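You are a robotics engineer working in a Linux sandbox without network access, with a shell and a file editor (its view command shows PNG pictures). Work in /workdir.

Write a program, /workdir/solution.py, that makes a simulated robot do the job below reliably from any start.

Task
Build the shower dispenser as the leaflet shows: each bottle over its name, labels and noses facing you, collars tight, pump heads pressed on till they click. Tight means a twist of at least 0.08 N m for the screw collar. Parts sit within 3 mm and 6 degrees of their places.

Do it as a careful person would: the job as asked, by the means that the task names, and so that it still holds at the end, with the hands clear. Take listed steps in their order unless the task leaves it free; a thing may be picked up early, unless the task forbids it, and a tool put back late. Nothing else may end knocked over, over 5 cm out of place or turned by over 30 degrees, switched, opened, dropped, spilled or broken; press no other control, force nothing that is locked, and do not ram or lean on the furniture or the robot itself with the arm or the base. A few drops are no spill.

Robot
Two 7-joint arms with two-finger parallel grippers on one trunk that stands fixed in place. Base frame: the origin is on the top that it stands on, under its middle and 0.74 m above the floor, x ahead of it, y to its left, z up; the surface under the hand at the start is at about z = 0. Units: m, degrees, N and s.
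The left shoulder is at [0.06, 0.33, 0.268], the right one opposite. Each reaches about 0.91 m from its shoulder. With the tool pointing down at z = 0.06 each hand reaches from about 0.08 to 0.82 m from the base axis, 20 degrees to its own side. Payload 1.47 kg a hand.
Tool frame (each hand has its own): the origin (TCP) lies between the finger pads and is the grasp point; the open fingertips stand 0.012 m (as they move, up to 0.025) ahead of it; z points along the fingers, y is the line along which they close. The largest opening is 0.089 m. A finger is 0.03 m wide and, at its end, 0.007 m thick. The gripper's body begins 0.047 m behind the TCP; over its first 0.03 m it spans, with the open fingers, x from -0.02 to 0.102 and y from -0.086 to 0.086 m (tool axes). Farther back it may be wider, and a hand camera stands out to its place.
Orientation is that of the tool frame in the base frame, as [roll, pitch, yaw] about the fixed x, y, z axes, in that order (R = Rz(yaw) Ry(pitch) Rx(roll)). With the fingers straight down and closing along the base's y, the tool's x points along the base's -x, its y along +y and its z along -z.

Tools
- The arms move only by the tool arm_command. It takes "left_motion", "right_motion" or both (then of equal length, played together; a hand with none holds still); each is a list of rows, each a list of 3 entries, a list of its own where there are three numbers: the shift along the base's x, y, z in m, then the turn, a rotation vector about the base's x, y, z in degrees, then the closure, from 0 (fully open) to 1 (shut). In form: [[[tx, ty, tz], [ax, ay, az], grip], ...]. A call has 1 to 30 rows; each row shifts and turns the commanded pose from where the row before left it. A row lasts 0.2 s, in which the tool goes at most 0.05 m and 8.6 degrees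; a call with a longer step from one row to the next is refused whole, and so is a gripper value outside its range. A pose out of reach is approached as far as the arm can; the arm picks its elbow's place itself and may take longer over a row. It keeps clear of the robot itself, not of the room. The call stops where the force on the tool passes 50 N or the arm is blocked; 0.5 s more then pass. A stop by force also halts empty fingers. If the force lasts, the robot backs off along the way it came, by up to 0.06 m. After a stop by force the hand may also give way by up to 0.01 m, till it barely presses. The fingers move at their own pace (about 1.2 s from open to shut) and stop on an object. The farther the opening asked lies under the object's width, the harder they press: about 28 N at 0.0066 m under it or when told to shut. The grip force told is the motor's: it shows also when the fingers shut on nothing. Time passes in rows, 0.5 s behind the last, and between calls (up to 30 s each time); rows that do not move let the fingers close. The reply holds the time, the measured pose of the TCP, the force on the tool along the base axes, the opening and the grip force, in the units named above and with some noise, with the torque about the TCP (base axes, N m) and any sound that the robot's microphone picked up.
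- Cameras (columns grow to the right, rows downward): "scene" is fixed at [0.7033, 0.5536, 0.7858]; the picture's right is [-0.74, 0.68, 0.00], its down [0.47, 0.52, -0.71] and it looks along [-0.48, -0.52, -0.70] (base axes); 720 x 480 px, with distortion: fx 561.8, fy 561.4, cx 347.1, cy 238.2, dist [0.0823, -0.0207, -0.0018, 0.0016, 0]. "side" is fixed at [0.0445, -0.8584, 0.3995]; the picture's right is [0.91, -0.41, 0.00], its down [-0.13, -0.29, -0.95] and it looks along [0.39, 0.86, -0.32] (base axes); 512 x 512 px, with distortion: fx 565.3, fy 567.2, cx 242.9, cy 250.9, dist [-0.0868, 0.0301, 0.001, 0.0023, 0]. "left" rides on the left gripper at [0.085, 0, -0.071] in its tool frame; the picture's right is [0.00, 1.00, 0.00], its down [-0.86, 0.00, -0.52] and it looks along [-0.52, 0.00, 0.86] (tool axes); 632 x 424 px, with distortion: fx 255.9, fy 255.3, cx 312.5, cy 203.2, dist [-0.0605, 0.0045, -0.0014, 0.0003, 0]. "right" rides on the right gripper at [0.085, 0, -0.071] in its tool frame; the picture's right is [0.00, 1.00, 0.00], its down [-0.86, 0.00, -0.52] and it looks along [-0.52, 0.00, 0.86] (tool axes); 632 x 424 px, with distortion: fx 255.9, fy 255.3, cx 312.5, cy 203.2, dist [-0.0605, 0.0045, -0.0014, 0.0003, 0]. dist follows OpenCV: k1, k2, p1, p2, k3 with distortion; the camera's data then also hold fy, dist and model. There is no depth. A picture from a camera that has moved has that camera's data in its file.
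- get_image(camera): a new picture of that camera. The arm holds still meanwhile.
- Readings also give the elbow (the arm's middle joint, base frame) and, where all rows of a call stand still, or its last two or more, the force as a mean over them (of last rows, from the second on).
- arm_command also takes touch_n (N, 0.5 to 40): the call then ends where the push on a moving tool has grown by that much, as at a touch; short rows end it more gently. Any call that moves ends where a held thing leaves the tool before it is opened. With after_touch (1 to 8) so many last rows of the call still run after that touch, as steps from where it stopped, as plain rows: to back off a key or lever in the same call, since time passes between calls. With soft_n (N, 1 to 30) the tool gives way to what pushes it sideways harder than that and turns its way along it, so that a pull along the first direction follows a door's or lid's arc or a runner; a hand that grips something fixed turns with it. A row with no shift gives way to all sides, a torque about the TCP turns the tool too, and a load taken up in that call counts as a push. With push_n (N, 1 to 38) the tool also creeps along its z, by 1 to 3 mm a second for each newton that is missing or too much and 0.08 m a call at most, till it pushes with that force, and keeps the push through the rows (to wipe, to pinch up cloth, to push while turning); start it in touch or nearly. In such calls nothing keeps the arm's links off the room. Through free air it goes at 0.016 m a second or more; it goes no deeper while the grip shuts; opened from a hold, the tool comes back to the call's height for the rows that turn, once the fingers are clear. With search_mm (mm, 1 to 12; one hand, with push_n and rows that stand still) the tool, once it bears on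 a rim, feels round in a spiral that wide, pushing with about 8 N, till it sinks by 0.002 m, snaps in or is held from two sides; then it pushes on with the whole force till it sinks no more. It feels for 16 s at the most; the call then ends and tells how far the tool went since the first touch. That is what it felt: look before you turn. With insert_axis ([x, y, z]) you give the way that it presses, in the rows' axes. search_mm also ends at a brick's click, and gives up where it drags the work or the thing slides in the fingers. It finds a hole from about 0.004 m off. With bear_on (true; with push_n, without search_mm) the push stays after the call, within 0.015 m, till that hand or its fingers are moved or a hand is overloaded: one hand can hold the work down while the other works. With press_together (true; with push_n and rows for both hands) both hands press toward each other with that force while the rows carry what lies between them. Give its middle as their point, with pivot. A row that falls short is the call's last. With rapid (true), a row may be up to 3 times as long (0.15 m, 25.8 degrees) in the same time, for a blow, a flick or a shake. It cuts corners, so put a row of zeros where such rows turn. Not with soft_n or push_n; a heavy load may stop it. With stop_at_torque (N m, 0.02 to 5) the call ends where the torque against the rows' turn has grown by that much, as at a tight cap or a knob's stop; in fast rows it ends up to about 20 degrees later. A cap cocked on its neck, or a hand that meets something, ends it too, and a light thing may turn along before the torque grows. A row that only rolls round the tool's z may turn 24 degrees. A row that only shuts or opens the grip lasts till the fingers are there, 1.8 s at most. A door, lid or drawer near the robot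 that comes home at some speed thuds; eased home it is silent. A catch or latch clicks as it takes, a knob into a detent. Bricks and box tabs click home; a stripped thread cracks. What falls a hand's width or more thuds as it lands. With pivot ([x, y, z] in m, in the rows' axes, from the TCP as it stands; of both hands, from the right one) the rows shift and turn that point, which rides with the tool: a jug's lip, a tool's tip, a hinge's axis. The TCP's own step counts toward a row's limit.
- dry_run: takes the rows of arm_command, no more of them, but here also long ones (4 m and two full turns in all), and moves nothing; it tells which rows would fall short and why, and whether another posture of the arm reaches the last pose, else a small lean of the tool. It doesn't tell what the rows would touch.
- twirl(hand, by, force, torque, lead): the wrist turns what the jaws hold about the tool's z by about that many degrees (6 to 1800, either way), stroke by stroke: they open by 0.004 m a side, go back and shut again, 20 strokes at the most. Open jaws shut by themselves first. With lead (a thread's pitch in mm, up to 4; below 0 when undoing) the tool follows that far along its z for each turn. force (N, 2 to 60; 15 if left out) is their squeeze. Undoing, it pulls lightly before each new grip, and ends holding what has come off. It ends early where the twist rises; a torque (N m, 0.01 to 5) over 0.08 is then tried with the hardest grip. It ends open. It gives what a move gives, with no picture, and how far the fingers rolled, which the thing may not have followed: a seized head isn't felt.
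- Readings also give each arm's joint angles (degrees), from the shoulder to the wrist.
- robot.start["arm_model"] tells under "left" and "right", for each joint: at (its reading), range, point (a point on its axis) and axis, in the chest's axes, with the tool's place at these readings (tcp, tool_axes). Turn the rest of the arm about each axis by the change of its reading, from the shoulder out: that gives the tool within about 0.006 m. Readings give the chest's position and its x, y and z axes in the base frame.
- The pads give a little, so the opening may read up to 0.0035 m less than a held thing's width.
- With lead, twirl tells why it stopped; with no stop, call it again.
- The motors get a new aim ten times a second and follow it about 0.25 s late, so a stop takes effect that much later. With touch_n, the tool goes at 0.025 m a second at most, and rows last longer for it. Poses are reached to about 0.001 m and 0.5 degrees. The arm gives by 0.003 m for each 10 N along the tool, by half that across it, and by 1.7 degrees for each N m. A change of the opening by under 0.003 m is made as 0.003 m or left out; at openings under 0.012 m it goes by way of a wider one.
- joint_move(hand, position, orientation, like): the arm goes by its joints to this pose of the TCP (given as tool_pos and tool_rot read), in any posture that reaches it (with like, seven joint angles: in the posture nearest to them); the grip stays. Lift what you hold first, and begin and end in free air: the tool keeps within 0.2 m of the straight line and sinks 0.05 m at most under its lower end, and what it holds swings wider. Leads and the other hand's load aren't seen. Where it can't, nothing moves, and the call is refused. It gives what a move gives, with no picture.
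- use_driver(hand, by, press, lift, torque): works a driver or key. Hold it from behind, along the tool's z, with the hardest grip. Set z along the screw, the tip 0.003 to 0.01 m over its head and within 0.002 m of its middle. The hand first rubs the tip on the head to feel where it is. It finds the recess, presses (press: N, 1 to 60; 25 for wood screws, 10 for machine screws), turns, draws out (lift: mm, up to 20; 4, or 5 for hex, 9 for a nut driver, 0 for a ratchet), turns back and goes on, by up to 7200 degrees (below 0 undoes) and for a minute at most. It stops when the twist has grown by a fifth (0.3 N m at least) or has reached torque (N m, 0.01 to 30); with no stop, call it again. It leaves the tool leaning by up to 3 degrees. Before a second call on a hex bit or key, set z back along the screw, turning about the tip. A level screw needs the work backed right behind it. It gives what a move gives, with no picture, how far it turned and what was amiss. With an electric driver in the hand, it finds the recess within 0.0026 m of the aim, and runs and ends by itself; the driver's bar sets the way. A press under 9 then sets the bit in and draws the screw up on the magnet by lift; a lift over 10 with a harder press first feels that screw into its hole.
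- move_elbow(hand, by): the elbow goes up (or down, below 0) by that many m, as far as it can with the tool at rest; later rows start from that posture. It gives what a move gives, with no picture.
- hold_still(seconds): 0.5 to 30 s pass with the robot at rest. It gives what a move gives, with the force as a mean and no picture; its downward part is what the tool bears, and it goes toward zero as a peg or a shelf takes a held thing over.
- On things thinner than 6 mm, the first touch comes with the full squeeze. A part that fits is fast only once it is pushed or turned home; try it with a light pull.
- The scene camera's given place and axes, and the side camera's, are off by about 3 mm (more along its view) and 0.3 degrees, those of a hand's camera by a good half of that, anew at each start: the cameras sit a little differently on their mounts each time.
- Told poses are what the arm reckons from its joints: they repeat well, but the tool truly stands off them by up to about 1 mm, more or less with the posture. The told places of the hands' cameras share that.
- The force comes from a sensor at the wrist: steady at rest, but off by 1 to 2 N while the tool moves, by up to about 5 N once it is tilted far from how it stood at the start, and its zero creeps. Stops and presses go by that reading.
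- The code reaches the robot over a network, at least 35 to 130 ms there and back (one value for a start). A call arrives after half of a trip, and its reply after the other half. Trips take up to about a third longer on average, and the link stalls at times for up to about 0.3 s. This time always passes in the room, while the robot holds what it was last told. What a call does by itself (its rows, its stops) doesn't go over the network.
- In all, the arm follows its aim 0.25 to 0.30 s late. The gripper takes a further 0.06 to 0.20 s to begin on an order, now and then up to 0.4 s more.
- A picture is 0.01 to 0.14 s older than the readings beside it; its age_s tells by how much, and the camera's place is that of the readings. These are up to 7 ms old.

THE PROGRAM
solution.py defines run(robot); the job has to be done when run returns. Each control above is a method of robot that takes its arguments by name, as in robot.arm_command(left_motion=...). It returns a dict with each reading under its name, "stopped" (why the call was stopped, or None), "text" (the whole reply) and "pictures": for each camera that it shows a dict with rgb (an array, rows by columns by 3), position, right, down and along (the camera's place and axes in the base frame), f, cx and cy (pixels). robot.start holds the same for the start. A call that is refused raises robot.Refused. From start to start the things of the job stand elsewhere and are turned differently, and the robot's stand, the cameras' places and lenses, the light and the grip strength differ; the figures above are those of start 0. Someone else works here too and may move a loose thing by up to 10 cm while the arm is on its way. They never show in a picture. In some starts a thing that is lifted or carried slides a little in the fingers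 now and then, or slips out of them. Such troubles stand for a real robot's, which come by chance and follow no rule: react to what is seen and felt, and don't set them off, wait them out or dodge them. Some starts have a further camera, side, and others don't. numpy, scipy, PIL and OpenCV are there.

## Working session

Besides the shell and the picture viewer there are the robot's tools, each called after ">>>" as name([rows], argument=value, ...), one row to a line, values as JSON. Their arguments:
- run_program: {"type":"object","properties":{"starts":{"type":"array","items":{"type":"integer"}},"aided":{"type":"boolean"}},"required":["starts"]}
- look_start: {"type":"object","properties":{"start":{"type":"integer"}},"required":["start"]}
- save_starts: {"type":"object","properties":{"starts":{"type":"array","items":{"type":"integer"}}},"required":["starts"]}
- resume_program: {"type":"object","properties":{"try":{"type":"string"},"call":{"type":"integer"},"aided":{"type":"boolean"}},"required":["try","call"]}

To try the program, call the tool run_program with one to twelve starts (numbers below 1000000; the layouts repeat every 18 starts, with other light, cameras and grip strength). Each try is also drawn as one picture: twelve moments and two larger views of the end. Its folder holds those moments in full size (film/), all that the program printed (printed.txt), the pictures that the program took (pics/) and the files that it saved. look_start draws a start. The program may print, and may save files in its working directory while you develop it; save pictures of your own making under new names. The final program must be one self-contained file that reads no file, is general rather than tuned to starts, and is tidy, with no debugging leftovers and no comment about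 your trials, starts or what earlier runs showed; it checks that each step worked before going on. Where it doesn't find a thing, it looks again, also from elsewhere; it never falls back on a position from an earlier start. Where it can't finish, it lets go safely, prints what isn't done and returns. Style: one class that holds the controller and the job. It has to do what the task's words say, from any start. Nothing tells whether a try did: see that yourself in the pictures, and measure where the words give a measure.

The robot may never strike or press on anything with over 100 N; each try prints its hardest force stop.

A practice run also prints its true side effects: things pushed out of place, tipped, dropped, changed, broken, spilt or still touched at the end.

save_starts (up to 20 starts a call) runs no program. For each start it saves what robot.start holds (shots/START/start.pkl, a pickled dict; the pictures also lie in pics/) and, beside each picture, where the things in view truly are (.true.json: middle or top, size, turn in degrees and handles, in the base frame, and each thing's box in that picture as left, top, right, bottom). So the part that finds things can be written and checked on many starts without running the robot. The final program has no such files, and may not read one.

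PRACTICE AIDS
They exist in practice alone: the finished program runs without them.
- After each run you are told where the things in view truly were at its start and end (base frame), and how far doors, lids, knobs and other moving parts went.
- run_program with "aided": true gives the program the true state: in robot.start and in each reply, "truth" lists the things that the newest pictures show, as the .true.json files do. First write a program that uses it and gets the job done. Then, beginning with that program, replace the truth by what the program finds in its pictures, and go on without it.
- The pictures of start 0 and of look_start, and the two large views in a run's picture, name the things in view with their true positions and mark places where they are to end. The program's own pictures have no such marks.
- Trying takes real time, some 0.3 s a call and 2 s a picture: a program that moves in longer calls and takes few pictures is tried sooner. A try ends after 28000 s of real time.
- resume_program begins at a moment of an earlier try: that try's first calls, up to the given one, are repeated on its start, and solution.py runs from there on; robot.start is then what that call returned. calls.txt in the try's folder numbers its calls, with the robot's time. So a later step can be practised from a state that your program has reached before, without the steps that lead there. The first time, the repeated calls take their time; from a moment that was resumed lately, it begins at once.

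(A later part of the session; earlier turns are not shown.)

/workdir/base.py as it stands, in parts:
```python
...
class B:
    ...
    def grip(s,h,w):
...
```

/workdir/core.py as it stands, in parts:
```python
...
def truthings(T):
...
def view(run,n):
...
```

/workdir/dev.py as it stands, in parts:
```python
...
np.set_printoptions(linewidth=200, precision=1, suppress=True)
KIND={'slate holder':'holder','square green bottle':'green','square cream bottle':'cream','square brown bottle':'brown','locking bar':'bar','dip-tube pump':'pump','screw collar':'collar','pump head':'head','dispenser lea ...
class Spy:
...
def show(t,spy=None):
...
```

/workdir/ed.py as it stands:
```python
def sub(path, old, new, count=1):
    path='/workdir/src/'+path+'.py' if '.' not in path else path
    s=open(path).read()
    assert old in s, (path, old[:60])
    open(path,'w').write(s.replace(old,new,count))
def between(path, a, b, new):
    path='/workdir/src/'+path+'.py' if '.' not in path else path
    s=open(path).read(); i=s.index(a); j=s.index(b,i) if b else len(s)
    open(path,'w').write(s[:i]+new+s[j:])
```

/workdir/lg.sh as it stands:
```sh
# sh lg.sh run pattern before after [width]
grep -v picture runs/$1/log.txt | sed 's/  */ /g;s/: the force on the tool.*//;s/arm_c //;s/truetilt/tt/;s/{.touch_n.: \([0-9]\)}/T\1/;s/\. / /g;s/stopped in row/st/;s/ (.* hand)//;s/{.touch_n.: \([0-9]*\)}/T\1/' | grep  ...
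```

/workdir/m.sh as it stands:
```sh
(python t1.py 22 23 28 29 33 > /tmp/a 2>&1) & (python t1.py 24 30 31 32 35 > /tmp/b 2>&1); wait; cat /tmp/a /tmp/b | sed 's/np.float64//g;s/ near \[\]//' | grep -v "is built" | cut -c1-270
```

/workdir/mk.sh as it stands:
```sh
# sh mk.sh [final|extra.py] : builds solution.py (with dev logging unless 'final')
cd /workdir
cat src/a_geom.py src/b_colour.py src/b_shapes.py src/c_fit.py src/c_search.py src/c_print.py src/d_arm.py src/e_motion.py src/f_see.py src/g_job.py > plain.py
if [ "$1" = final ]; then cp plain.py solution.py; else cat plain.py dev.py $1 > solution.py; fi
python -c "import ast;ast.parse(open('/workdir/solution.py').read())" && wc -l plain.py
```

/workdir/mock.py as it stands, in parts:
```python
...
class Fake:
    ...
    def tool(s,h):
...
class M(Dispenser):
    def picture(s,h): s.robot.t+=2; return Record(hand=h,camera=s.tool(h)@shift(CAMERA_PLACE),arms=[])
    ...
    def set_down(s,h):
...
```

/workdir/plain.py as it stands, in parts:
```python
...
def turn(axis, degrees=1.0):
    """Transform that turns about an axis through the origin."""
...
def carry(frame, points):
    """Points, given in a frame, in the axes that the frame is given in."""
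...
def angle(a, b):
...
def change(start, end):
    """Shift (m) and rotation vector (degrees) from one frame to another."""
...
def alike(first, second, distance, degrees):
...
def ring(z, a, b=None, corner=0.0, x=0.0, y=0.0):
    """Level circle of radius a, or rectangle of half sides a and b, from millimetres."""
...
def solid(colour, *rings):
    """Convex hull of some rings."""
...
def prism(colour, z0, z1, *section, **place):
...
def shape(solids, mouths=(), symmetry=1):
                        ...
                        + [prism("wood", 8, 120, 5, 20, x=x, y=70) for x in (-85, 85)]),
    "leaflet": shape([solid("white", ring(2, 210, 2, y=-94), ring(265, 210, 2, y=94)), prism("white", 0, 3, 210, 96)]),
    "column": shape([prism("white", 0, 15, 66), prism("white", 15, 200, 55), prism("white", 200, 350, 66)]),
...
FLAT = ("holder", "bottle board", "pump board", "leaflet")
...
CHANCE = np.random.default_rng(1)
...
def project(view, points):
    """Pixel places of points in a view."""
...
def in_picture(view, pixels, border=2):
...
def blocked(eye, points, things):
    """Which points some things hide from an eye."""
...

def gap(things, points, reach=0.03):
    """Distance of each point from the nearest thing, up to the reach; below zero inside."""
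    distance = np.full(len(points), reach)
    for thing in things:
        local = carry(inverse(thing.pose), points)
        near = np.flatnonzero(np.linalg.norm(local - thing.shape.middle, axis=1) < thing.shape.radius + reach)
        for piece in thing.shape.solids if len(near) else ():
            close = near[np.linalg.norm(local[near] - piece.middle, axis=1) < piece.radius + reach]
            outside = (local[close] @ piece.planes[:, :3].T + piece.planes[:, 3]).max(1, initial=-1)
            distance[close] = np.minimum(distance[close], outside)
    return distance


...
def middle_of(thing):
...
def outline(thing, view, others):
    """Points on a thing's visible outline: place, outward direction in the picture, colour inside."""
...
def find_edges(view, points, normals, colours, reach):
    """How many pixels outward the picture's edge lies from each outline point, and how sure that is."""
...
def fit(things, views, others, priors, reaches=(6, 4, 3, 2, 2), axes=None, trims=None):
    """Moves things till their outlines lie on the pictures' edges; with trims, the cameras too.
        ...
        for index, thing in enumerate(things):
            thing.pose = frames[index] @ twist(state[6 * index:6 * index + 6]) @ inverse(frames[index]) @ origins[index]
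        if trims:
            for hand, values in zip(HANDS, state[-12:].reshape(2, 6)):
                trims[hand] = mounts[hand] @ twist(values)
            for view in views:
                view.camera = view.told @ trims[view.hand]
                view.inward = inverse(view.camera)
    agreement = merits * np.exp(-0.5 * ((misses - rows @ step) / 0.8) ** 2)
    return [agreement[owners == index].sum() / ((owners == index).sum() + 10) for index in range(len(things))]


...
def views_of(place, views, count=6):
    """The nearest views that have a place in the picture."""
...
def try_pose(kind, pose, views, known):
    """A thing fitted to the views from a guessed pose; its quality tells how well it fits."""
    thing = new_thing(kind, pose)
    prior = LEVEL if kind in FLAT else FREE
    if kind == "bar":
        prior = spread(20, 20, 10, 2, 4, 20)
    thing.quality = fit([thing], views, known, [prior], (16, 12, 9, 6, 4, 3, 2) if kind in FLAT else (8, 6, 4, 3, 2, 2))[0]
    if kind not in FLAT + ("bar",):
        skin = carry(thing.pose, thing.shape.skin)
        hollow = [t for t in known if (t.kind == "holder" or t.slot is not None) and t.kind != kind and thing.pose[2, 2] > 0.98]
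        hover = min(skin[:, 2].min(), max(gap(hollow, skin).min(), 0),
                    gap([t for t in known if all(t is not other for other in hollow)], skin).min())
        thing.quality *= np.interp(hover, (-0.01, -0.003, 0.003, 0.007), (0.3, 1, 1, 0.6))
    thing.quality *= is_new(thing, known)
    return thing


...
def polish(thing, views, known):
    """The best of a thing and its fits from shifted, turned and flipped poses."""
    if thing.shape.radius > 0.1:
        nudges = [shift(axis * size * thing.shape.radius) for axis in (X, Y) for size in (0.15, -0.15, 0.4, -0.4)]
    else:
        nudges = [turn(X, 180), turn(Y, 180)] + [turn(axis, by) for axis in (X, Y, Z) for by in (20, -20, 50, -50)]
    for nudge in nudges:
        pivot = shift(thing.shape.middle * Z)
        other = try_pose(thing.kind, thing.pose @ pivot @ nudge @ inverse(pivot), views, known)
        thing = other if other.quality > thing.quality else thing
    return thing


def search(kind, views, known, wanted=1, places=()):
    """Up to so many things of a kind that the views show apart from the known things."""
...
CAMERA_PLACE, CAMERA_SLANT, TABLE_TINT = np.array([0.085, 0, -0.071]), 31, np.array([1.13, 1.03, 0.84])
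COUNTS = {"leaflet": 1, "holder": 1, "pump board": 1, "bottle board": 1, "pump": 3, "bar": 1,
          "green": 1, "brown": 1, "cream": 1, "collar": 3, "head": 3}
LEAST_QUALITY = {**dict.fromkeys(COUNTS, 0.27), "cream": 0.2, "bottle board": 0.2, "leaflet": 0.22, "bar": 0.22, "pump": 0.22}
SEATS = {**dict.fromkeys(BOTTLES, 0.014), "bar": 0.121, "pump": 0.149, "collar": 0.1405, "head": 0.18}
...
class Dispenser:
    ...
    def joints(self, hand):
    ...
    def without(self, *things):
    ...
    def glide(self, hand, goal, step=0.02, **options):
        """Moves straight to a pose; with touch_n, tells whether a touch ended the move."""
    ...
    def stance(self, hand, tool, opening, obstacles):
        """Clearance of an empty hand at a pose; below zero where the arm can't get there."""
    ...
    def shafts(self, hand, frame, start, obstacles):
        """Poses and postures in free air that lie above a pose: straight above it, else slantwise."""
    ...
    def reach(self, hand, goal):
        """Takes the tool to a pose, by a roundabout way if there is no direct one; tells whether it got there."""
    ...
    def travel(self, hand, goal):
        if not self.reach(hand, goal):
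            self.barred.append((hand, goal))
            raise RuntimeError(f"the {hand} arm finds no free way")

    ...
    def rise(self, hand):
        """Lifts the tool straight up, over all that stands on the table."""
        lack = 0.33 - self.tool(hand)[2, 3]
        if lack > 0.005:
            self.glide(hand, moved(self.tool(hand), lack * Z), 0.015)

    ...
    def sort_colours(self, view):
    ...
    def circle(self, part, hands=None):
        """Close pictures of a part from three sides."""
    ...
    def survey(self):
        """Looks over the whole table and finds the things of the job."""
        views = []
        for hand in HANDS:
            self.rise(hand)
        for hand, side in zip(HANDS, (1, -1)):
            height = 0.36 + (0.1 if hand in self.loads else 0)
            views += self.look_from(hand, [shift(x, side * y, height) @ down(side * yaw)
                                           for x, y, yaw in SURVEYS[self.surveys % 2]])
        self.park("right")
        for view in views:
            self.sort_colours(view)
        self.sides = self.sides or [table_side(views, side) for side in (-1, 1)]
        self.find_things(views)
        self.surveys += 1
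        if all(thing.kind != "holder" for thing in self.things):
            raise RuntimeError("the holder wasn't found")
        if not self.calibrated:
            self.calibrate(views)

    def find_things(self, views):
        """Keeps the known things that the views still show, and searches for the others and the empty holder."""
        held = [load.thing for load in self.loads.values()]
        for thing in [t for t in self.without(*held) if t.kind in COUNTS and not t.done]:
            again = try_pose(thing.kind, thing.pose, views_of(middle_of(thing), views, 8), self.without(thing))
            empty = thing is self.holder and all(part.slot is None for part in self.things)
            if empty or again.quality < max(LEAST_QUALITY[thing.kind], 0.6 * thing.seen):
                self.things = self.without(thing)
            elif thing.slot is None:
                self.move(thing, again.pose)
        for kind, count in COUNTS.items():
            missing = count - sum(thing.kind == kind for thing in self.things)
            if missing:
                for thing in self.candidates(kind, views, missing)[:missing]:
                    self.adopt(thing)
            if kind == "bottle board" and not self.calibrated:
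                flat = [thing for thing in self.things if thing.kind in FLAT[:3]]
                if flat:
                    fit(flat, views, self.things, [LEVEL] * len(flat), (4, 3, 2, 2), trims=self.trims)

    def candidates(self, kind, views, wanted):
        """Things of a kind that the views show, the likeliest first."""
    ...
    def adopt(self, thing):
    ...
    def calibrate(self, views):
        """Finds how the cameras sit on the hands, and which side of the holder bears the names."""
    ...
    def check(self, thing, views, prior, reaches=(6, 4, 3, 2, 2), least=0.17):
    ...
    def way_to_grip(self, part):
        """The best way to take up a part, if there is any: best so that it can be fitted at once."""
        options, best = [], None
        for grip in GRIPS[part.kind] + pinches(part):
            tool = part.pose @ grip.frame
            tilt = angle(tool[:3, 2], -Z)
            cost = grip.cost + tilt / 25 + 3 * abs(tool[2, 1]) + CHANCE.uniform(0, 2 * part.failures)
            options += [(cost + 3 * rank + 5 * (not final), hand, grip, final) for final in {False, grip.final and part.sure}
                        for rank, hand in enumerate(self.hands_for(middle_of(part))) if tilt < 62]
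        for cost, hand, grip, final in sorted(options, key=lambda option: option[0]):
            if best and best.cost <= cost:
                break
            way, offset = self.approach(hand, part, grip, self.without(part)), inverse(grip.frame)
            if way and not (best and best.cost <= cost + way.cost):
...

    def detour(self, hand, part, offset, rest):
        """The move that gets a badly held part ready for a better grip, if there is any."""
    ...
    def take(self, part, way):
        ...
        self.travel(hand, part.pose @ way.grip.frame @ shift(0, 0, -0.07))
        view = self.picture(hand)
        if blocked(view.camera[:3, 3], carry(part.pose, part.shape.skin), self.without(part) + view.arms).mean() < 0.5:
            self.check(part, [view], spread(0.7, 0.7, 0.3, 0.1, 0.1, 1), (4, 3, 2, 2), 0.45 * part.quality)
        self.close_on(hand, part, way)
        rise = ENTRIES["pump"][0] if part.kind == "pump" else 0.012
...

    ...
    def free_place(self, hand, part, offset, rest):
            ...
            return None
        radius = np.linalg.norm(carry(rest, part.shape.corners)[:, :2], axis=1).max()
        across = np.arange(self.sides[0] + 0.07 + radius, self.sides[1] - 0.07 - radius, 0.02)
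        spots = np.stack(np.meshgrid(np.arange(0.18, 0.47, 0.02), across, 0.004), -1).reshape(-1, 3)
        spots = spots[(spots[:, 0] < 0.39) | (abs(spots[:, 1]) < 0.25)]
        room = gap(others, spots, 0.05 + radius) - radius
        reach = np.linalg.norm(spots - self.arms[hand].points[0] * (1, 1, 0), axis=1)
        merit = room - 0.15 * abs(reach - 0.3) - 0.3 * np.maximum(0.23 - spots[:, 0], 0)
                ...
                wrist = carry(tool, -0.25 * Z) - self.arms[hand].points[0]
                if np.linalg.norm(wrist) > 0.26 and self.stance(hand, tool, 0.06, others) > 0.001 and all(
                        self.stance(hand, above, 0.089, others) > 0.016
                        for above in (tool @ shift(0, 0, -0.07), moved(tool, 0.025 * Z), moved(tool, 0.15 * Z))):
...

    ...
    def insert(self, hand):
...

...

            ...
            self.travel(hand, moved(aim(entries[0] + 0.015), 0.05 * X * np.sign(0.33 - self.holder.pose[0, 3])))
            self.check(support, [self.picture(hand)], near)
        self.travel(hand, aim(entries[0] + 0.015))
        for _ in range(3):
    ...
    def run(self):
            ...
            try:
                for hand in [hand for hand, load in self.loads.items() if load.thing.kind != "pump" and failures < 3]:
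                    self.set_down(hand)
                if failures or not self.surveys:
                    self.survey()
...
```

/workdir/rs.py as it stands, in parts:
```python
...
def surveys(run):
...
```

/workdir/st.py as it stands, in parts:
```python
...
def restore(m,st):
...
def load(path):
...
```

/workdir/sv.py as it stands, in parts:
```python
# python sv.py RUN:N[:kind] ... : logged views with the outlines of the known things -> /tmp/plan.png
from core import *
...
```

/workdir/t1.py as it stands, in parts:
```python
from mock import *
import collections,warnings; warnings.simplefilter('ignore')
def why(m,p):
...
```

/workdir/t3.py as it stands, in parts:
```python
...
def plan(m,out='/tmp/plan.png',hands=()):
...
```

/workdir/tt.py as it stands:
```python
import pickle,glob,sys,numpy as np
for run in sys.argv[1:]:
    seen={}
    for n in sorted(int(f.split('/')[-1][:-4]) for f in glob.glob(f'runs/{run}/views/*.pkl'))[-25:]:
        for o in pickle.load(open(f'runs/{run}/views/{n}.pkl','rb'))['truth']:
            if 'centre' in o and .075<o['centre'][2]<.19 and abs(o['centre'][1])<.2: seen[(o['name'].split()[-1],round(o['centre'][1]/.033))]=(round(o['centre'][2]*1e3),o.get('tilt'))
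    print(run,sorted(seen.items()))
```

```bash
cd /workdir && sh lg.sh 017_start57 '> slide_holder' 1 24 120; echo; sh lg.sh 017_start46 '^ 657 ' 7 5 130
```

```text
 74 237  r p [ 288.3 -499.5 65.9] F [ 0.1 -0.1 0.6] o 41.1 
 74 237 > slide_holder
 74 237 < holder_grip cpu0 left 12 of 12 end [417.9 2.6]
 75 244  joint r p [ 190 -560.4 360.1] F [ 0 -0.6 -0.1] o 41.1 
 76 247  joint l p [252.9 2.5 173 ] F [0.3 0.2 0.4] o 88.8 
 77 248  l p [253.1 2.6 173.1] F [0.2 0 0.3] o 88.8 
 78 248 < measure d [0.3 0.5 0 ] [-0 -0 0.1] q0.45 holder [253.1 3.1 67.5] y-85.4 t0.0 q0.36 ERR [ 0.1 0.1 -0.5] dy-0.4 
 79 249  l p [253 3.2 163 ] F [ 0.3 -0.1 0.3] o 88.8 
 80 255  l T5 p [253.2 3.3 102.6] F [0.4 0.1 0.2] o 88.8 
 81 262  l T5 p [253.3 3.2 42.9] F [0.4 0 0.1] o 88.8 
 82 264  l T5 p [253.5 3.3 32.4] F [0.3 0 0.4] o 88.8 
 83 265  l p [253.7 3 32.6] F [ 1.3 -1.2 3 ] o 84.0 
 84 266  l p [253.3 3.4 32.7] F [ 0.8 -2.5 -1.4] o 84.0 
 85 267  l p [252.5 4.5 32.8] F [-0.5 3.8 -6 ] o 84.0 
 86 274  l p [387.6 4 30.3] F [ -0.1 0 -10.4] o 84.0 
 87 275  l p [416.9 4 30.1] F [ 0 0.2 -10.5] o 84.0 
 88 275 < measure d [-4.8 1.9 0 ] [0 0 0.5] q0.38 holder [412.8 4.5 67.5] y-89.8 t0.0 q0.36 ERR [ 0.8 0.5 -0.5] dy0.2 tt
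 89 277  l p [417.5 2.8 29.8] F [0.4 0 0 ] o 88.8 
 90 280  l p [417.4 2.7 166.3] F [ 0.5 -0.1 0.4] o 88.8 
 91 282  joint l p [364.6 -23.4 155.5] F [ 0.7 -0.2 0.3] o 88.8 
 93 285  joint l p [461.4 -23 155.6] F [ 0.4 0.1 -0.1] o 88.8 
 95 289  joint l p [412.5 60.3 155.2] F [0.1 0 0.2] o 88.8 
 96 289 < measure d [-0 -2.5 0 ] [-0 -0 -0.1] q0.41 holder [412.8 2 67.6] y-90.0 t0.0 q0.36 ERR [ 0.8 0 -0.4] dy0.0 tt 0
 96 289 > make_room
 96 289 > study collar [ 280.8 -334.4 19.3] y-173.9 t0.0 q0.51
 97 309  joint l p [189.5 559.8 359.9] F [ 0.7 -0.2 0.1] o 88.8 

 650 1468  r p [ 346.7 -157.7 224.7] F [ 0.9 -0.9 10.5] o 0.0 
 651 1469  r p [ 346.7 -157.8 223.6] F [ 1 -0.8 10.4] o 0.0 
 652 1470  r p [ 346.4 -157.6 223.5] F [ 1.4 -1 13.9] o 0.0 
 653 1471  r p [ 346.8 -157.4 223.3] F [ 1.7 -1.4 17.1] o 0.0 
 654 1472  r p [ 347.4 -157.9 222.9] F [ 1.7 -1.3 20.5] o 0.0 
 655 1474  r p [ 347 -158 222.9] F [ 2.1 -1.5 23.3] o 0.0 
 656 1475  r p [ 346.5 -157.4 222.8] F [ 2.6 -1.7 24.7] o 0.0 
 657 1476  r p [ 346.8 -157.8 222.3] F [ 2 -1.3 27.4] o 0.0 
 658 1477  r p [ 346.2 -158.1 218.2] F [ 3.3 -1.8 24.3] o 0.0 heard: snap
 659 1479  r p [ 346.5 -157.8 219.1] F [ 1 -1.2 3.6] o 0.0 
 659 1479 < bear_down cpu0 True
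 660 1481  r p [ 345.3 -158.5 258.1] F [ 0 -0.3 0.7] o 0.0 
 660 1481 > aim_nose head [ 330.7 -158.3 183.8] y-88.9 t0.0 q0.77
```

```bash
cd /workdir && sh lg.sh 017_start46 '^ 597 ' 0 9 120; echo; sh lg.sh 017_start45 '^ 365 ' 3 10 130; echo;  sh lg.sh 017_start61 '^ 495 ' 3 9 130
```

```text
 597 1393 < measure d [ 0 -0.2 0 ] [-0 -0 -0.2] q0.73 head [ 251.1 -450.3 18.1] y-93.5 t0.0 q0.77 ERR [ 0.1 0.7 -0.9] dy
 598 1394  r p [ 266.3 -451.1 100.1] F [-0.2 -0.2 0.9] o 47.5 
 599 1400  r T5 p [ 266.2 -451.3 43.3] F [ 0.1 -0.4 1.3] o 47.5 
 600 1401  r T5 p [ 266.3 -451.2 41 ] F [-0.1 -0.4 0.8] o 47.5 
 601 1403  r p [ 266.8 -451.4 42.8] F [-0.3 0.1 4.3] o 23.5 
 602 1404  r p [ 266.1 -452 52.9] F [-0.1 -0.3 0.8] o 23.5 
 602 1404 > insert right
 603 1406  r p [ 265.9 -451.1 173.3] F [ 0 -0.4 0.7] o 23.5 
 604 1412  joint r p [ 346.2 -157.8 246.4] F [ 0 -0.5 0.9] o 23.5 
 605 1412 < check_load q0.34 d [ 1.7 -0.1 0.1] [ 0.1 7.7 -4.2] head [ 330.5 -158.9 223.4] y-86.2 t7.6 q0.77 ERR [1.5 3.1

 362 886 > take collar [ 341.3 -379.2 19.2] y-137.1 t0.0 q0.43 way(right fin=True open=0.056 cost=0.6 dir=[ -0 0 -10.])
 363 891  r p [ 333.4 -374.5 94.6] F [-0.3 -0.6 0 ] o 56.0 
 364 892  joint r p [ 341.3 -379.7 108 ] F [-0.5 -0.4 0 ] o 56.0 
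 365 892 < measure d [-0 0.2 -0 ] [-0 -0 0.] q0.50 collar [ 341.3 -379 19.2] y-137.1 t0.0 q0.43 ERR [-0.7 -0 0.2] dy0.0 tt 0
 366 893  r p [ 341.3 -378.8 98.9] F [-0.4 -0.4 0.4] o 56.0 
 367 900  r T5 p [ 341.6 -378.5 38.2] F [-0.3 -0.4 0.1] o 56.0 
 368 900  r T5 p [ 341.6 -378.6 36.4] F [-0.4 -0.2 0 ] o 56.0 
 369 901  r T5 p [ 340.6 -379.5 38.4] F [-0.3 -0.5 0 ] o 56.0 
 370 903  r p [ 340.8 -379.7 38.5] F [-0.4 -1 0.1] o 31.9 
 371 904  r p [ 340.8 -379 50.6] F [-0.2 -0.3 0 ] o 31.9 
 371 904 > insert right
 372 906  r p [ 340.4 -378.9 170.9] F [-0.2 -0.9 0.1] o 31.9 
 373 908  joint r p [410.5 -59.7 280.6] F [-0.3 -0.1 -0.2] o 31.9 
 374 909  r p [411 -63 239.6] F [-0.5 -0.3 -0.4] o 31.9 

 492 1307 > take head [ 195.2 -158.2 17.8] y-78.7 t0.0 q0.67 way(right fin=True open=0.048 cost=0.5 dir=[ -0 0 -10.])
 493 1310  r p [ 197.5 -154.7 104.5] F [ 0.1 0 -0.2] o 48.4 
 494 1312  joint r p [ 210.5 -155.4 110.7] F [-0.4 0 -0.1] o 48.4 
 495 1312 < measure d [-0.4 0.1 -0 ] [ 0 -0 0.1] q0.52 head [ 194.9 -158.1 17.8] y-78.5 t0.0 q0.67 ERR [-0.1 -0.1 -1.2] dy0.5 tt 0
 496 1313  r p [ 209.9 -154.5 101.4] F [-0.1 0 -0.1] o 48.4 
 497 1319  r T5 p [ 210.1 -154.4 41.4] F [-0.2 -0.2 0 ] o 48.4 
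 498 1320  r T5 p [ 210.2 -154.8 39.1] F [-0.1 -0.4 0.6] o 48.4 
 499 1321  r T5 p [ 209 -154.9 41.2] F [-0.2 0 0 ] o 48.4 
 500 1322  r p [ 210.4 -153.8 43.1] F [ 0.7 -0.3 4.4] o 24.0 
 501 1323  r p [ 208.9 -155.4 52.9] F [-0.4 -0.1 -0.4] o 24.0 
 501 1323 > insert right
 502 1325  r p [ 209.1 -155.7 132.7] F [-0.3 0.1 -0.2] o 24.0 
 503 1327  joint r p [314.8 113 287.4] F [-0.4 0.2 -0.1] o 24.0 
```

```bash
cd /workdir && for f in runs/01[67]*/log.txt; do echo -n "$(echo $f | cut -c8,15-16): "; sed '/< find_things/q' $f | grep '< adopt' | awk '{k=$6; if($7=="board")k=substr(k,1,1)"B"; for(i=7;i<=NF;i++) if($i ~ /^q0/) q=substr($i,4); if(k==p) printf ",%s",q; else printf " %s%s", substr(k,1,2), q; p=k} END{print " n="NR}'; done
```

```text
640:  le40 ho33 pB42 bB24 pu64,55,54 ba34 gr57 br59 cr45 co71,58,53 he79,70,59 n=17
642:  le43 ho29 pB36 bB36 pu50,44,42 ba37 gr66 br65 cr33 co56,41,36 he48,44,43 n=17
644:  le32 ho31 pB35 bB28 pu55,52,48 ba36 gr59 br67 cr56 co55,50,47 he57,55,53 n=17
645:  le41 ho39 pB42 bB35 pu55,49,45 ba39 gr66 br65 cr59 co68,60,58 he67,56,56 n=17
646:  le39 ho40 pB43 bB36 pu57,52,50 ba42 gr66 br52 cr44 co66,64,57 he61,60,58 n=17
647:  le28 ho38 pB53 pu63,57,57 ba32 gr46 br54 cr31 co55,54,53 he70,64,60 n=16
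648:  le38 ho41 pB41 bB37 pu56,50,48 ba44 gr64 br63 cr39 co66,60,49 he65,54,50 n=17
650:  le25 ho38 pB43 bB27 pu50,49,47 ba47 gr59 br61 cr29 co55,52,48 he62,53,48 n=17
651:  le32 ho44 pB44 bB23 pu63,63,61 ba45 gr66 br71 cr37 co58,52,52 he71,70,61 n=17
653:  ho35 pB44 bB32 pu44,43,42 ba40 gr61 br58 cr47 co57,52,52 he57,52,50 n=16
745:  le41 ho40 pB39 bB36 pu54,52,46 ba40 gr66 br65 cr59 co67,59,58 he68,56,56 n=17
746:  le39 ho40 pB41 bB37 pu58,56,52 ba42 gr68 br52 cr44 co65,64,59 he63,60,57 n=17
747:  le28 ho36 pB52 bB20 pu62,56,56 ba32 gr46 br51 cr30 co56,54,52 he69,65,59 n=17
751:  le29 ho43 pB43 bB22 pu67,65,60 ba43 gr65 br71 cr36 co59,53,52 he68,65,63 n=17
754:  le30 ho39 pB49 bB36 pu59,59,57 ba47 gr65 br61 cr28 co59,54,54 he73,69,64 n=17
755:  le32 ho48 pB48 bB38 pu67,60,58 ba44 gr71 br59 cr36 co64,57,43 he81,65,64 n=17
756:  le31 ho38 pB39 bB25 pu49,44,42 ba30 gr63 br47 cr40 co45,43,40 he45,43,43 n=17
757:  ho36 pB32 bB30 pu55,53,49 ba37 gr54 br70 cr35 co54,50,45 he48,46,46 n=16
759:  le23 ho33 pB40 bB30 pu58,56,51 ba39 gr56 br66 cr31 co55,47,46 he59,52,40 n=17
761:  le36 ho30 pB35 pu58,56,56 ba35 gr32 br60 co57,44,41 he60,49,47 n=15
767:  le32 ho44 pB46 bB33 pu54,51,50 ba36 gr52 br54 cr35 co50,47,40 he59,53,47 n=17
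770:  le31 ho41 pB49 bB32 pu64,61,57 ba35 gr58 br62 cr34 co61,56,46 he72,66,61 n=17
```

```bash
cd /workdir && grep -h -m1 'adopt.*leaflet' runs/01[67]*/log.txt | sed 's/.*leaflet//;s/truetilt.*//;s/t0.0 //;s/  */ /g' | paste - - ; cat > /tmp/a.py <<'EOF'
from rs import *
ims=[]
for run in ('017_start57','016_start53'):
    V=[view(run,n) for n in surveys(run)[0]]
    t=[t for v in V for t in truthings([x for x in v.truth if x['name']=='dispenser leaflet'])][0]
    W=views_of(middle_of(t),V,8); f=try_pose('leaflet',t.pose,W,[]); r=search('leaflet',V,V[0].things)[0]
    print(len(W),f.quality,change(t.pose,f.pose)[0]*1e3,r.quality,change(t.pose,r.pose)[0]*1e3,change(t.pose,r.pose)[1])
    for v in [V[i] for i in (1,3,6)]:
        im=np.ascontiguousarray(v.rgb[:,:,::-1])
        for x,c in ((t,(255,0,255)),(r,(0,255,0))):
            for p in project(v,outline(x,v,v.arms)[0]): cv2.circle(im,(int(p[0]),int(p[1])),2,c,-1)
        ims.append(cv2.resize(im[::-1,::-1],None,fx=.7,fy=.7,interpolation=cv2.INTER_AREA))
cv2.imwrite('/tmp/plan.png',np.vstack([np.hstack(ims[i:i+3]) for i in range(0,len(ims),3)]))
EOF
python /tmp/a.py
```

```text
 [571. -83.1 132.5] y-91.0 q0.40 	 [608. -78. 132.5] y-91.7 q0.43 
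 [620.5 -87.6 132.5] y-92.4 q0.32 	 [617.6 -84.5 132.5] y-88.5 q0.41 
 [ 558.1 -126. 132.5] y-89.7 q0.39 	 [510.6 84.5 132.5] y-88.7 q0.28 
 [ 620.5 -121.5 132.5] y-88.6 q0.38 	 [610.7 39.3 132.5] y-90.1 q0.25 
 [510.3 27.3 132.5] y-91.2 q0.32 	 [618. -85.1 132.5] y-88.5 q0.41 
 [ 557.6 -126.1 132.5] y-89.7 q0.39 	 [510.7 84.4 132.5] y-88.7 q0.28 
 [509.7 27.5 132.5] y-91.3 q0.29 	 [620.9 -18.5 132.5] y-91.8 q0.30 
 [505.3 62.3 132.5] y-87.3 q0.32 	 [517.6 -52.5 132.5] y-90.4 q0.31 
 [554.5 -32.3 132.5] y-84.8 q0.23 	 [515.2 5.8 132.5] y-90.3 q0.36 
 [623.3 88.8 132.5] y-89.0 q0.32 	 [510. 55.5 132.5] y-93.8 q0.31 
8 0.3140380162429861 [ 1.2  0.7 -0. ] 0.21719178662226934 [ 3.7 29.5 -0.5] [-0.   0.   0.1]
6 0.1513413841218062 [ 2.3 -1.3  0. ] 0.1905270018645488 [ 4.2 -1.2 -0.5] [-0.  -0.   0.1]
```

View /tmp/plan.png

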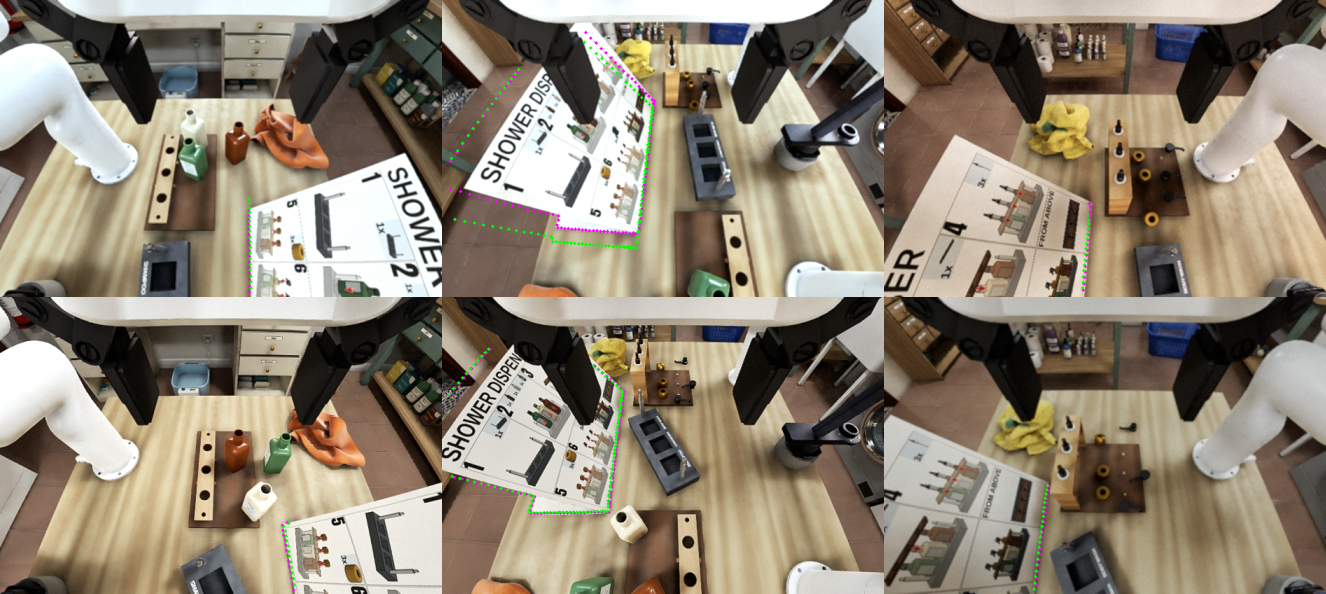

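```bash
cd /workdir && cat > /tmp/e4.py <<'EOF'
from ed import *
sub('b_shapes','''shape([solid("white", ring(2, 210, 2, y=-94), ring(265, 210, 2, y=94)), prism("white", 0, 3, 210, 96)]),''',
'''shape([solid("white", *(ring(z, 70, 2, x=x, y=0.715 * z - 95.5) for z in heights))
                      for x in (0, -140, 140) for heights in ((90, 178), (2, 90), (178, 265))]
                     + [prism("white", 0, 3, 210, 96)]),''')
sub('b_shapes','''def gap(things''','''def in_sight(thing, view, others):
    """Which share of a thing a view can show."""
    skin = carry(thing.pose, thing.shape.skin)
    return np.mean(in_picture(view, project(view, skin)) & ~blocked(view.camera[:3, 3], skin, others + view.arms))


def gap(things''')
between('f_see','''        if all(thing.kind != "holder" for''','''            if kind == "bottle board"''','''        for kind in COUNTS:
            if self.missing(kind) and (self.surveys == 1 or kind in ("holder", "leaflet", "pump board")):
                raise RuntimeError(f"a {kind} wasn't found")
        if not self.calibrated:
            self.calibrate(views)

    def missing(self, kind):
        return COUNTS[kind] - sum(thing.kind == kind for thing in self.things)

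    def confirm(self, thing, views):
        """Tells whether the views show a known thing at its place for sure; the empty holder's pockets are too alike."""
        again = try_pose(thing.kind, thing.pose, views_of(middle_of(thing), views, 8), self.without(thing))
        if thing is self.holder:
            return again.quality > 0.18 and any(part.slot is not None for part in self.things)
        there = again.quality > max(LEAST_QUALITY[thing.kind], 0.6 * thing.seen)
        if there and thing.slot is None:
            thing.pose = again.pose
        return there

    def find_things(self, views):
        """Keeps the known things that the views still show, and searches for the others."""
        loose = [t for t in self.without(*(load.thing for load in self.loads.values())) if t.kind in COUNTS and not t.done]
        doubtful = [thing for thing in loose if not self.confirm(thing, views)]
        self.things = self.without(*doubtful)
        for kind in COUNTS:
            wanted = self.missing(kind)
            if wanted:
                obstacles = [thing for thing in doubtful if thing.kind == kind and kind in FLAT[1:]]
                for thing in (self.candidates(kind, views, wanted) + obstacles)[:wanted]:
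                    self.adopt(thing)
''')
sub('g_job','''            cost = grip.cost + tilt / 25 + 3 * abs(tool[2, 1]) + CHANCE.uniform(0, 2 * part.failures)
''','''            gaze = angle((tool @ turn(Y, -CAMERA_SLANT))[:3, 2], -Z)
            cost = grip.cost + tilt / 25 + max(gaze - 40, 0) / 12 + 3 * abs(tool[2, 1]) + CHANCE.uniform(0, 2 * part.failures)
''')
sub('g_job','''        if blocked(view.camera[:3, 3], carry(part.pose, part.shape.skin), self.without(part) + view.arms).mean() < 0.5:
''','''        if part.failures < 3 and in_sight(part, view, self.without(part)) > 0.5:
''')
sub('g_job','''            self.check(support, [self.picture(hand)], near)
''','''            view = self.picture(hand)
            if in_sight(support, view, self.without(support)) > 0.25:
                self.check(support, [view], near)
''')
between('g_job','''        radius = np.linalg.norm(carry(rest''','''        reach = np''','''        radius = np.linalg.norm(carry(rest, part.shape.corners)[:, :2], axis=1).max()
        across = np.arange(self.sides[0] + 0.07 + radius, self.sides[1] - 0.07 - radius, 0.02)
        spots = np.stack(np.meshgrid(np.arange(0.18, 0.47, 0.02), across, 0.004), -1).reshape(-1, 3)
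        spots = spots[(spots[:, 0] < 0.39) | (abs(spots[:, 1]) < 0.25)]
        room = gap(others, spots, 0.05 + radius) - (0.02 if part.kind == "bar" else radius)
''')
sub('g_job','''                if np.linalg.norm(wrist) > 0.26 and self.stance(hand, tool, 0.06, others) > 0.001 and all(
''','''                if np.linalg.norm(wrist) < 0.26 or gap(others, carry(pose, part.shape.skin)).min() < 0.01:
                    continue
                if self.stance(hand, tool, 0.06, others) > 0.001 and all(
''')
sub('g_job','''                for hand in [hand for hand, load in self.loads.items() if load.thing.kind != "pump" and failures < 3]:
                    self.set_down(hand)
''','''                for hand, load in list(self.loads.items()):
                    if failures % 2 and self.detour(hand, load.thing, load.offset, load.grip.rest) == self.set_down:
                        self.set_down(hand)
''')
sub('e_motion','''        if not self.reach(hand, goal):
            self.barred''','''        if self.reach(hand, goal):
            return
        self.rise(hand)
        if not self.reach(hand, goal):
            self.barred''')
sub('e_motion','''        """Lifts the tool straight up, over all that stands on the table."""
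''','''        """Takes the tool into free air and then straight up, over all that stands on the table."""
        way = next(self.shafts(hand, self.tool(hand), self.joints(hand), self.obstacles(hand)), None)
        if way and way[0]:
            self.glide(hand, way[1], 0.01)
''')
EOF
python /tmp/e4.py; sh mk.sh; cat > /tmp/a.py <<'EOF'
from rs import *
import os
runs=sorted(r for r in os.listdir('runs') if r[:3] in('016','017'))[int(sys.argv[1])::2]
for run in runs:
    V=[view(run,n) for n in surveys(run)[0]]
    t=[t for v in V for t in truthings([x for x in v.truth if x['name']=='dispenser leaflet'])][0]
    t0=time.time(); W=views_of(middle_of(t),V,8); f=try_pose('leaflet',t.pose,W,[]); r=search('leaflet',V,V[0].things)[0]
    print(run[-2:],'%.2f %.2f'%(f.quality,r.quality),'%.0f %.0f %.0fs |'%(np.linalg.norm(change(t.pose,r.pose)[0]*1e3),change(t.pose,r.pose)[1][2],time.time()-t0),end=' ')
EOF
(python /tmp/a.py 0 >/tmp/a 2>&1) & python /tmp/a.py 1; wait; cat /tmp/a
```

```text
1866 plain.py
42 0.40 0.39 2 0 8s | 45 0.36 0.43 2 -1 8s | 47 0.24 0.28 2 0 9s | 50 0.22 0.24 5 -0 7s | 53 0.15 0.20 4 0 7s | 46 0.31 0.27 4 -0 8s | 51 0.29 0.25 2 -0 9s | 55 0.29 0.17 195 0 9s | 57 0.27 0.26 3 0 8s | 61 0.28 0.31 6 -0 9s | 70 0.28 0.27 2 0 9s | 40 0.33 0.39 5 -0 8s | 44 0.32 0.35 5 -1 8s | 46 0.32 0.32 2 -0 8s | 48 0.35 0.37 4 0 8s | 51 0.30 0.30 2 -0 9s | 45 0.36 0.34 3 -1 8s | 47 0.26 0.26 2 0 9s | 54 0.27 0.29 5 -0 8s | 56 0.32 0.32 1 -0 8s | 59 0.25 0.26 3 -0 8s | 67 0.44 0.44 3 0 8s | 
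```

```bash
cd /workdir && cat > /tmp/b.py <<'EOF'
from rs import *
ims=[]
for run in ('016_start53','016_start50'):
    V=[view(run,n) for n in surveys(run)[0]]
    t=[t for v in V for t in truthings([x for x in v.truth if x['name']=='dispenser leaflet'])][0]
    W=views_of(middle_of(t),V,8); t=try_pose('leaflet',t.pose,W,[]); print([i for w in W for i,v in enumerate(V) if v is w])
    for i,v in enumerate(V):
        im=np.ascontiguousarray(v.rgb[:,:,::-1]); P,N,C=outline(t,v,v.arms)
        if len(P)<5: continue
        ms,me=find_edges(v,P,N,C,6); print(i,len(P),'%.2f %.1f;'%(me.mean(),np.median(abs(ms))),end=' ')
        im[v.maps['white']>128]//=np.array([2,1,2],np.uint8)
        for p,a,b in zip(project(v,P),ms,me): cv2.circle(im,(int(p[0]),int(p[1])),2,(0,0,255) if b<.2 else (255,0,255) if abs(a)>1 else (255,0,0),-1)
        if i in (2,3,8): ims.append(cv2.resize(im[::-1,::-1],None,fx=.7,fy=.7,interpolation=cv2.INTER_AREA))
cv2.imwrite('/tmp/plan.png',np.vstack([np.hstack(ims[i:i+3]) for i in range(0,len(ims),3)]))
EOF
python /tmp/b.py
```

```text
[0, 5, 8, 3, 9, 4]
0 167 0.52 1.1; 1 84 0.71 0.5; 2 105 0.67 0.5; 3 209 0.61 2.0; 4 111 0.58 1.7; 5 210 0.25 0.8; 6 125 0.23 1.1; 7 132 0.26 1.5; 8 215 0.32 0.5; 9 204 0.24 1.3; [5, 0, 3, 8, 4, 9]
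0 202 0.62 0.8; 1 121 0.52 0.8; 2 126 0.63 3.4; 3 213 0.45 3.1; 4 202 0.41 2.8; 5 171 0.37 2.3; 6 88 0.49 2.4; 7 99 0.50 2.1; 8 201 0.51 1.4; 9 126 0.52 1.0; 
```

View /tmp/plan.png

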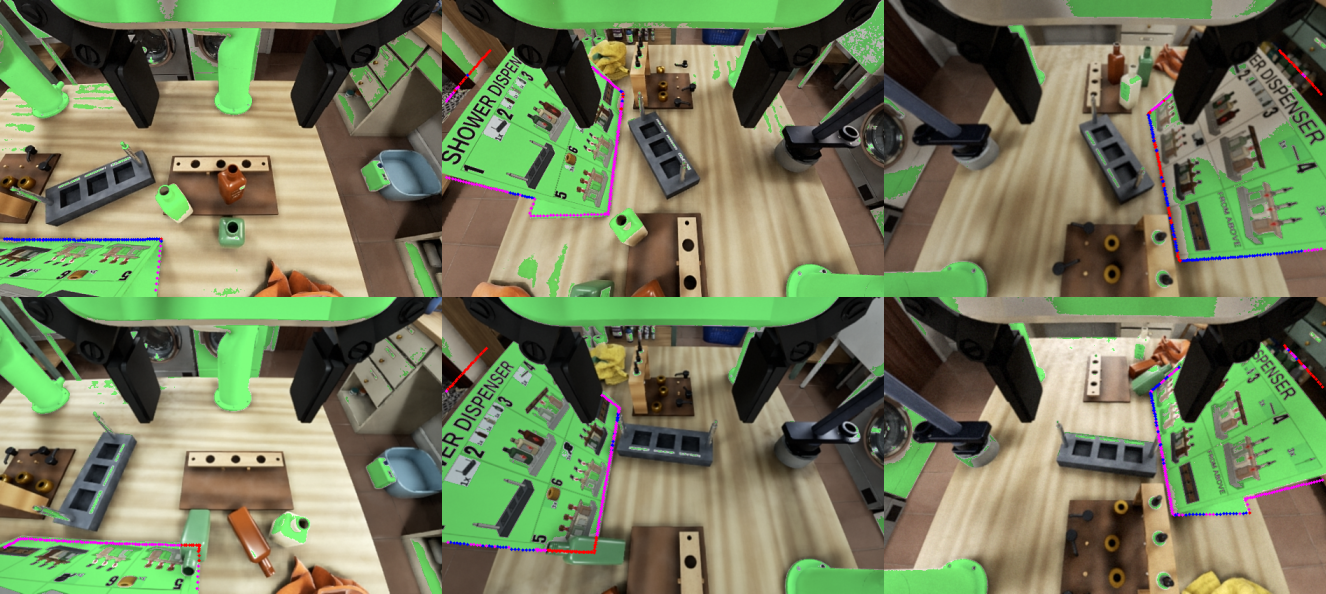

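```bash
cd /workdir && cat > /tmp/e5.py <<'EOF'
from ed import *
sub('c_fit','(misses - rows @ step) / 0.8) ** 2)','(misses - rows @ step) / (0.4 * reaches[-1])) ** 2)')
sub('c_search','''    thing.quality = fit([thing], views, known, [prior], (16, 12, 9, 6, 4, 3, 2) if kind in FLAT else (8, 6, 4, 3, 2, 2))[0]
''','''    reaches = (22, 16, 12, 9, 6, 4) if kind in FLAT[1:] else (16, 12, 9, 6, 4, 3, 2) if kind in FLAT else (8, 6, 4, 3, 2, 2)
    thing.quality = fit([thing], views, known, [prior], reaches)[0]
''')
sub('c_search','for axis in (X, Y) for size in (0.15, -0.15, 0.4, -0.4)]','for size in (0.7, -0.7, 0.4, -0.4, 0.15, -0.15) for axis in (X, Y)]')
sub('e_motion','"bottle board": 0.2, "leaflet": 0.22','"bottle board": 0.22, "leaflet": 0.2')
EOF
python /tmp/e5.py; sh mk.sh; cat > fs.py <<'EOF'
# python fs.py k PREFIX..: first survey of logged runs redone offline (every second run from k); prints weak or wrong finds
from rs import *
import os
runs=sorted(r for r in os.listdir('runs') if r.startswith(tuple(sys.argv[2:])))[int(sys.argv[1])::2]
for run in runs:
    V=[view(run,n) for n in surveys(run)[0]]; m=restore(M(Fake()),V[-1].state); t0=time.time()
    for v in V: m.sort_colours(v)
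    m.find_things(V); out=[]
    T={(t['name'],tuple(t['centre'])):t for v in V for t in v.truth if 'centre' in t and t['name'] in KIND}.values()
    for t in m.things[3:]:
        e=1e3*min(np.linalg.norm(middle_of(t)-o['centre']) for o in T if KIND[o['name']]==t.kind)
        if e>6 or t.quality<.33 or t.kind in ('leaflet','bottle board'): out.append(f'{t.kind[:2]}{t.quality*100:.0f}'+(f' ERR{e:.0f}' if e>6 else ''))
    print(run[2]+run[9:],*out,[k for k in COUNTS if m.missing(k)] or '','%.0fs'%(time.time()-t0),flush=True)
EOF
(python fs.py 0 017 016_start5 016_start42 >/tmp/a 2>&1) & python fs.py 1 017 016_start5 016_start42 > /tmp/b 2>&1; wait; cat /tmp/a /tmp/b
```

```text
1867 plain.py
Still running in the background as job /tmp/bash_jobs.1000/9dbac1543b4b (pid 3421).
```

```bash
cat /tmp/a /tmp/b
```

```text
642 le48 ho29 bo44 cr33  71s
651 le39 bo32  74s
745 le53 bo44  72s
747 le34 bo25 ba32 cr31  74s
754 le37 bo48 cr28  74s
756 le41 bo33 ba30  76s
759 le44 ho33 bo36 cr31  77s
767 le55 bo38  77s
650 le35 bo38 cr29  72s
653 le30 bo37  71s
746 le42 bo49  73s
751 le36 bo31  75s
755 le37 bo46  79s
757 le41 ERR6 bo42 he46 ERR24  78s
761 le40 ERR8 ho30 bo26 cr30  82s
770 le39 bo39 he47 ERR27  79s
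```

```bash
cd /workdir && for r in 017_start45 017_start55 013_start7; do grep -B14 'bar slipped' runs/$r/log.txt | grep 'take\|left the tool\|joint l' | tail -2 | sed 's/  */ /g' | cut -c1-170; done; grep -h '> take bar' runs/017*/log.txt | sed 's/.*cost=//;s/  */ /g' | tr '\n' ' '; python tt.py 017_start54; timeout 500 sh m.sh | grep -v '^  '
```

```text
 160 407 . joint l p [315.4 239.7 108.1] F [-0.1 0.1 0.2] o 64.0 
 169 422 . joint l p [327.4 226.2 103. ] F [0.4 0. 0.4] o 0.0 stopped (left hand): the held thing left the tool; the commanded pose is now the measured 
 231 540 . joint l p [213.4 472.3 109.7] F [-0.2 0. 0.5] o 64.0 
 239 552 . arm_c l p [215.3 460.1 58.4] F [-0.2 -0.2 0.3] o 0.0 stopped in row 1 (left hand): the held thing left the tool; the commanded pose is now the 
 388 980 . joint l p [214.3 387.2 100.7] F [-1.1 -0.5 -0.4] o 64.0 
 394 992 . joint l p [349.8 236.8 177. ] F [-2.2 -3.2 1. ] o 10.0 stopped (left hand): the held thing left the tool; the commanded pose is now the measured heard: thud
0.8 dir=[ 0. 0. -10.]) 0.8 dir=[ 0. 0. -10.]) 0.8 dir=[ 0. 0. -10.]) 1.4 dir=[-1.7 0. -9.8]) 3.8 dir=[-3.4 0. -9.4]) 0.6 dir=[ -0. 0. -10.]) 2.8 dir=[-1.7 0. -9.8]) 2.7 dir=[-1.7 0. -9.8]) 3.5 dir=[-5. 0. -8.7]) 3.2 dir=[-5. 0. -8.7]) 2.6 dir=[ 1.7 0. -9.8]) 3.6 dir=[-3.4 0. -9.4]) 0.8 dir=[ 0. 0. -10.]) 2.7 dir=[ 1.7 0. -9.8]) 017_start54 [(('bar', 0), (125, 0)), (('bottle', -2), (82, 0)), (('bottle', 0), (82, 0)), (('bottle', 2), (82, 0)), (('collar', -2), (143, 0)), (('collar', 0), (143, 0)), (('collar', 2), (143, 0)), (('head', -2), (184, 1)), (('head', 0), (183, 0)), (('head', 2), (184, 0)), (('leaflet', 0), (133, 0)), (('pump', -2), (107, 0)), (('pump', 0), (107, 0)), (('pump', 2), (107, 0))]
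Traceback (most recent call last):
AttributeError: 'types.SimpleNamespace' object has no attribute 'inward'
Traceback (most recent call last):
AttributeError: 'types.SimpleNamespace' object has no attribute 'inward'
```

```bash
cd /workdir && python - <<'EOF'
from ed import *
sub('/workdir/t1.py','import collections','import core; core.in_sight=lambda *a:1\nimport collections')
sub('e_motion','''LEAST_QUALITY = {**dict.fromkeys(COUNTS, 0.27), "cream": 0.2, "bottle board": 0.22, "leaflet": 0.2, "bar": 0.22, "pump": 0.22}''',
'''LEAST_QUALITY = {**dict.fromkeys(COUNTS, 0.21), **dict.fromkeys(("green", "brown", "collar", "head"), 0.27)}''')
EOF
sh mk.sh; timeout 560 sh m.sh | grep -v '^  '
```

```text
1867 plain.py
22  Hr3/3 grL0 brL0 crL7*s crL0 baL2 puR1 puR0 puR0 coR5[7s] coR3[3s] coR1 heR1 heR1 heR7*[4s] bad 24 sim 1417 cpu 81
23  ? ? Hr18/18 ? ? grL0 crL0 brL0 baL3 puR1 puR0 puR0 coR3[3s] coR2 coR4[3s] heR1 heR1 heR16*P heR6* bad 0 sim 1497 cpu 144
28  Hr7/7 crL0 grNONE[3s] brL11*s brL0 grL8*s grL1 baL1 puR0 puR0 puR1 coR2 coR2 coR7*[5s]s coR0 heR2 heR1 heR1 bad 0 sim 1528 cpu 80
29  Hl5/5 brL2 crL1 grL10*s grL0 baL3 puR0 puR0 puR0 coR3[3s] coR3 coR4 heR1 heR2 heR2 bad 0 sim 1400 cpu 68
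33  ? heR16*[8s]P Hl6/6 brL0 grL0 crL0 baL3 puR1 puR1 puR0 coR3[3s] coR2 coR3 heR1 heR2 heR0 bad 0 sim 1381 cpu 85
24  ? Hr14/14 ? grL0 crL0 brL9*s brL0 baL1 puR1 puR0 puR0 coR2 coR2 coR4 heR1 heR1 heR17*P heR6* bad 0 sim 1522 cpu 77
30  Hr25/25 brL0 grL0 crL0 baL1 puR1 puR1 puR1 coR1 coR2 coR3 heR3 heR3 heR5* bad 0 sim 1389 cpu 96
31  Hl16/16 grL0 crL0 brL0 baL1 puR1 puR0 puR0 coR3 coR2 coR1 heR2 heR1 heR6* bad 0 sim 1378 cpu 63
32  ? Hr19/19 ? crL0 grL6*s grL1 brL8*s brL0 baL1 puR0 puR0 puR0 coR4[4s] coR2 coR3 heR1 heR1 heR1 bad 0 sim 1510 cpu 107
35  Hr8/8 crL0 brL0 grL0 baL1 puR1 puR0 puR1 coR2[3s] coR2 coR2 heR1 heR1 heR5* bad 0 sim 1381 cpu 74
```

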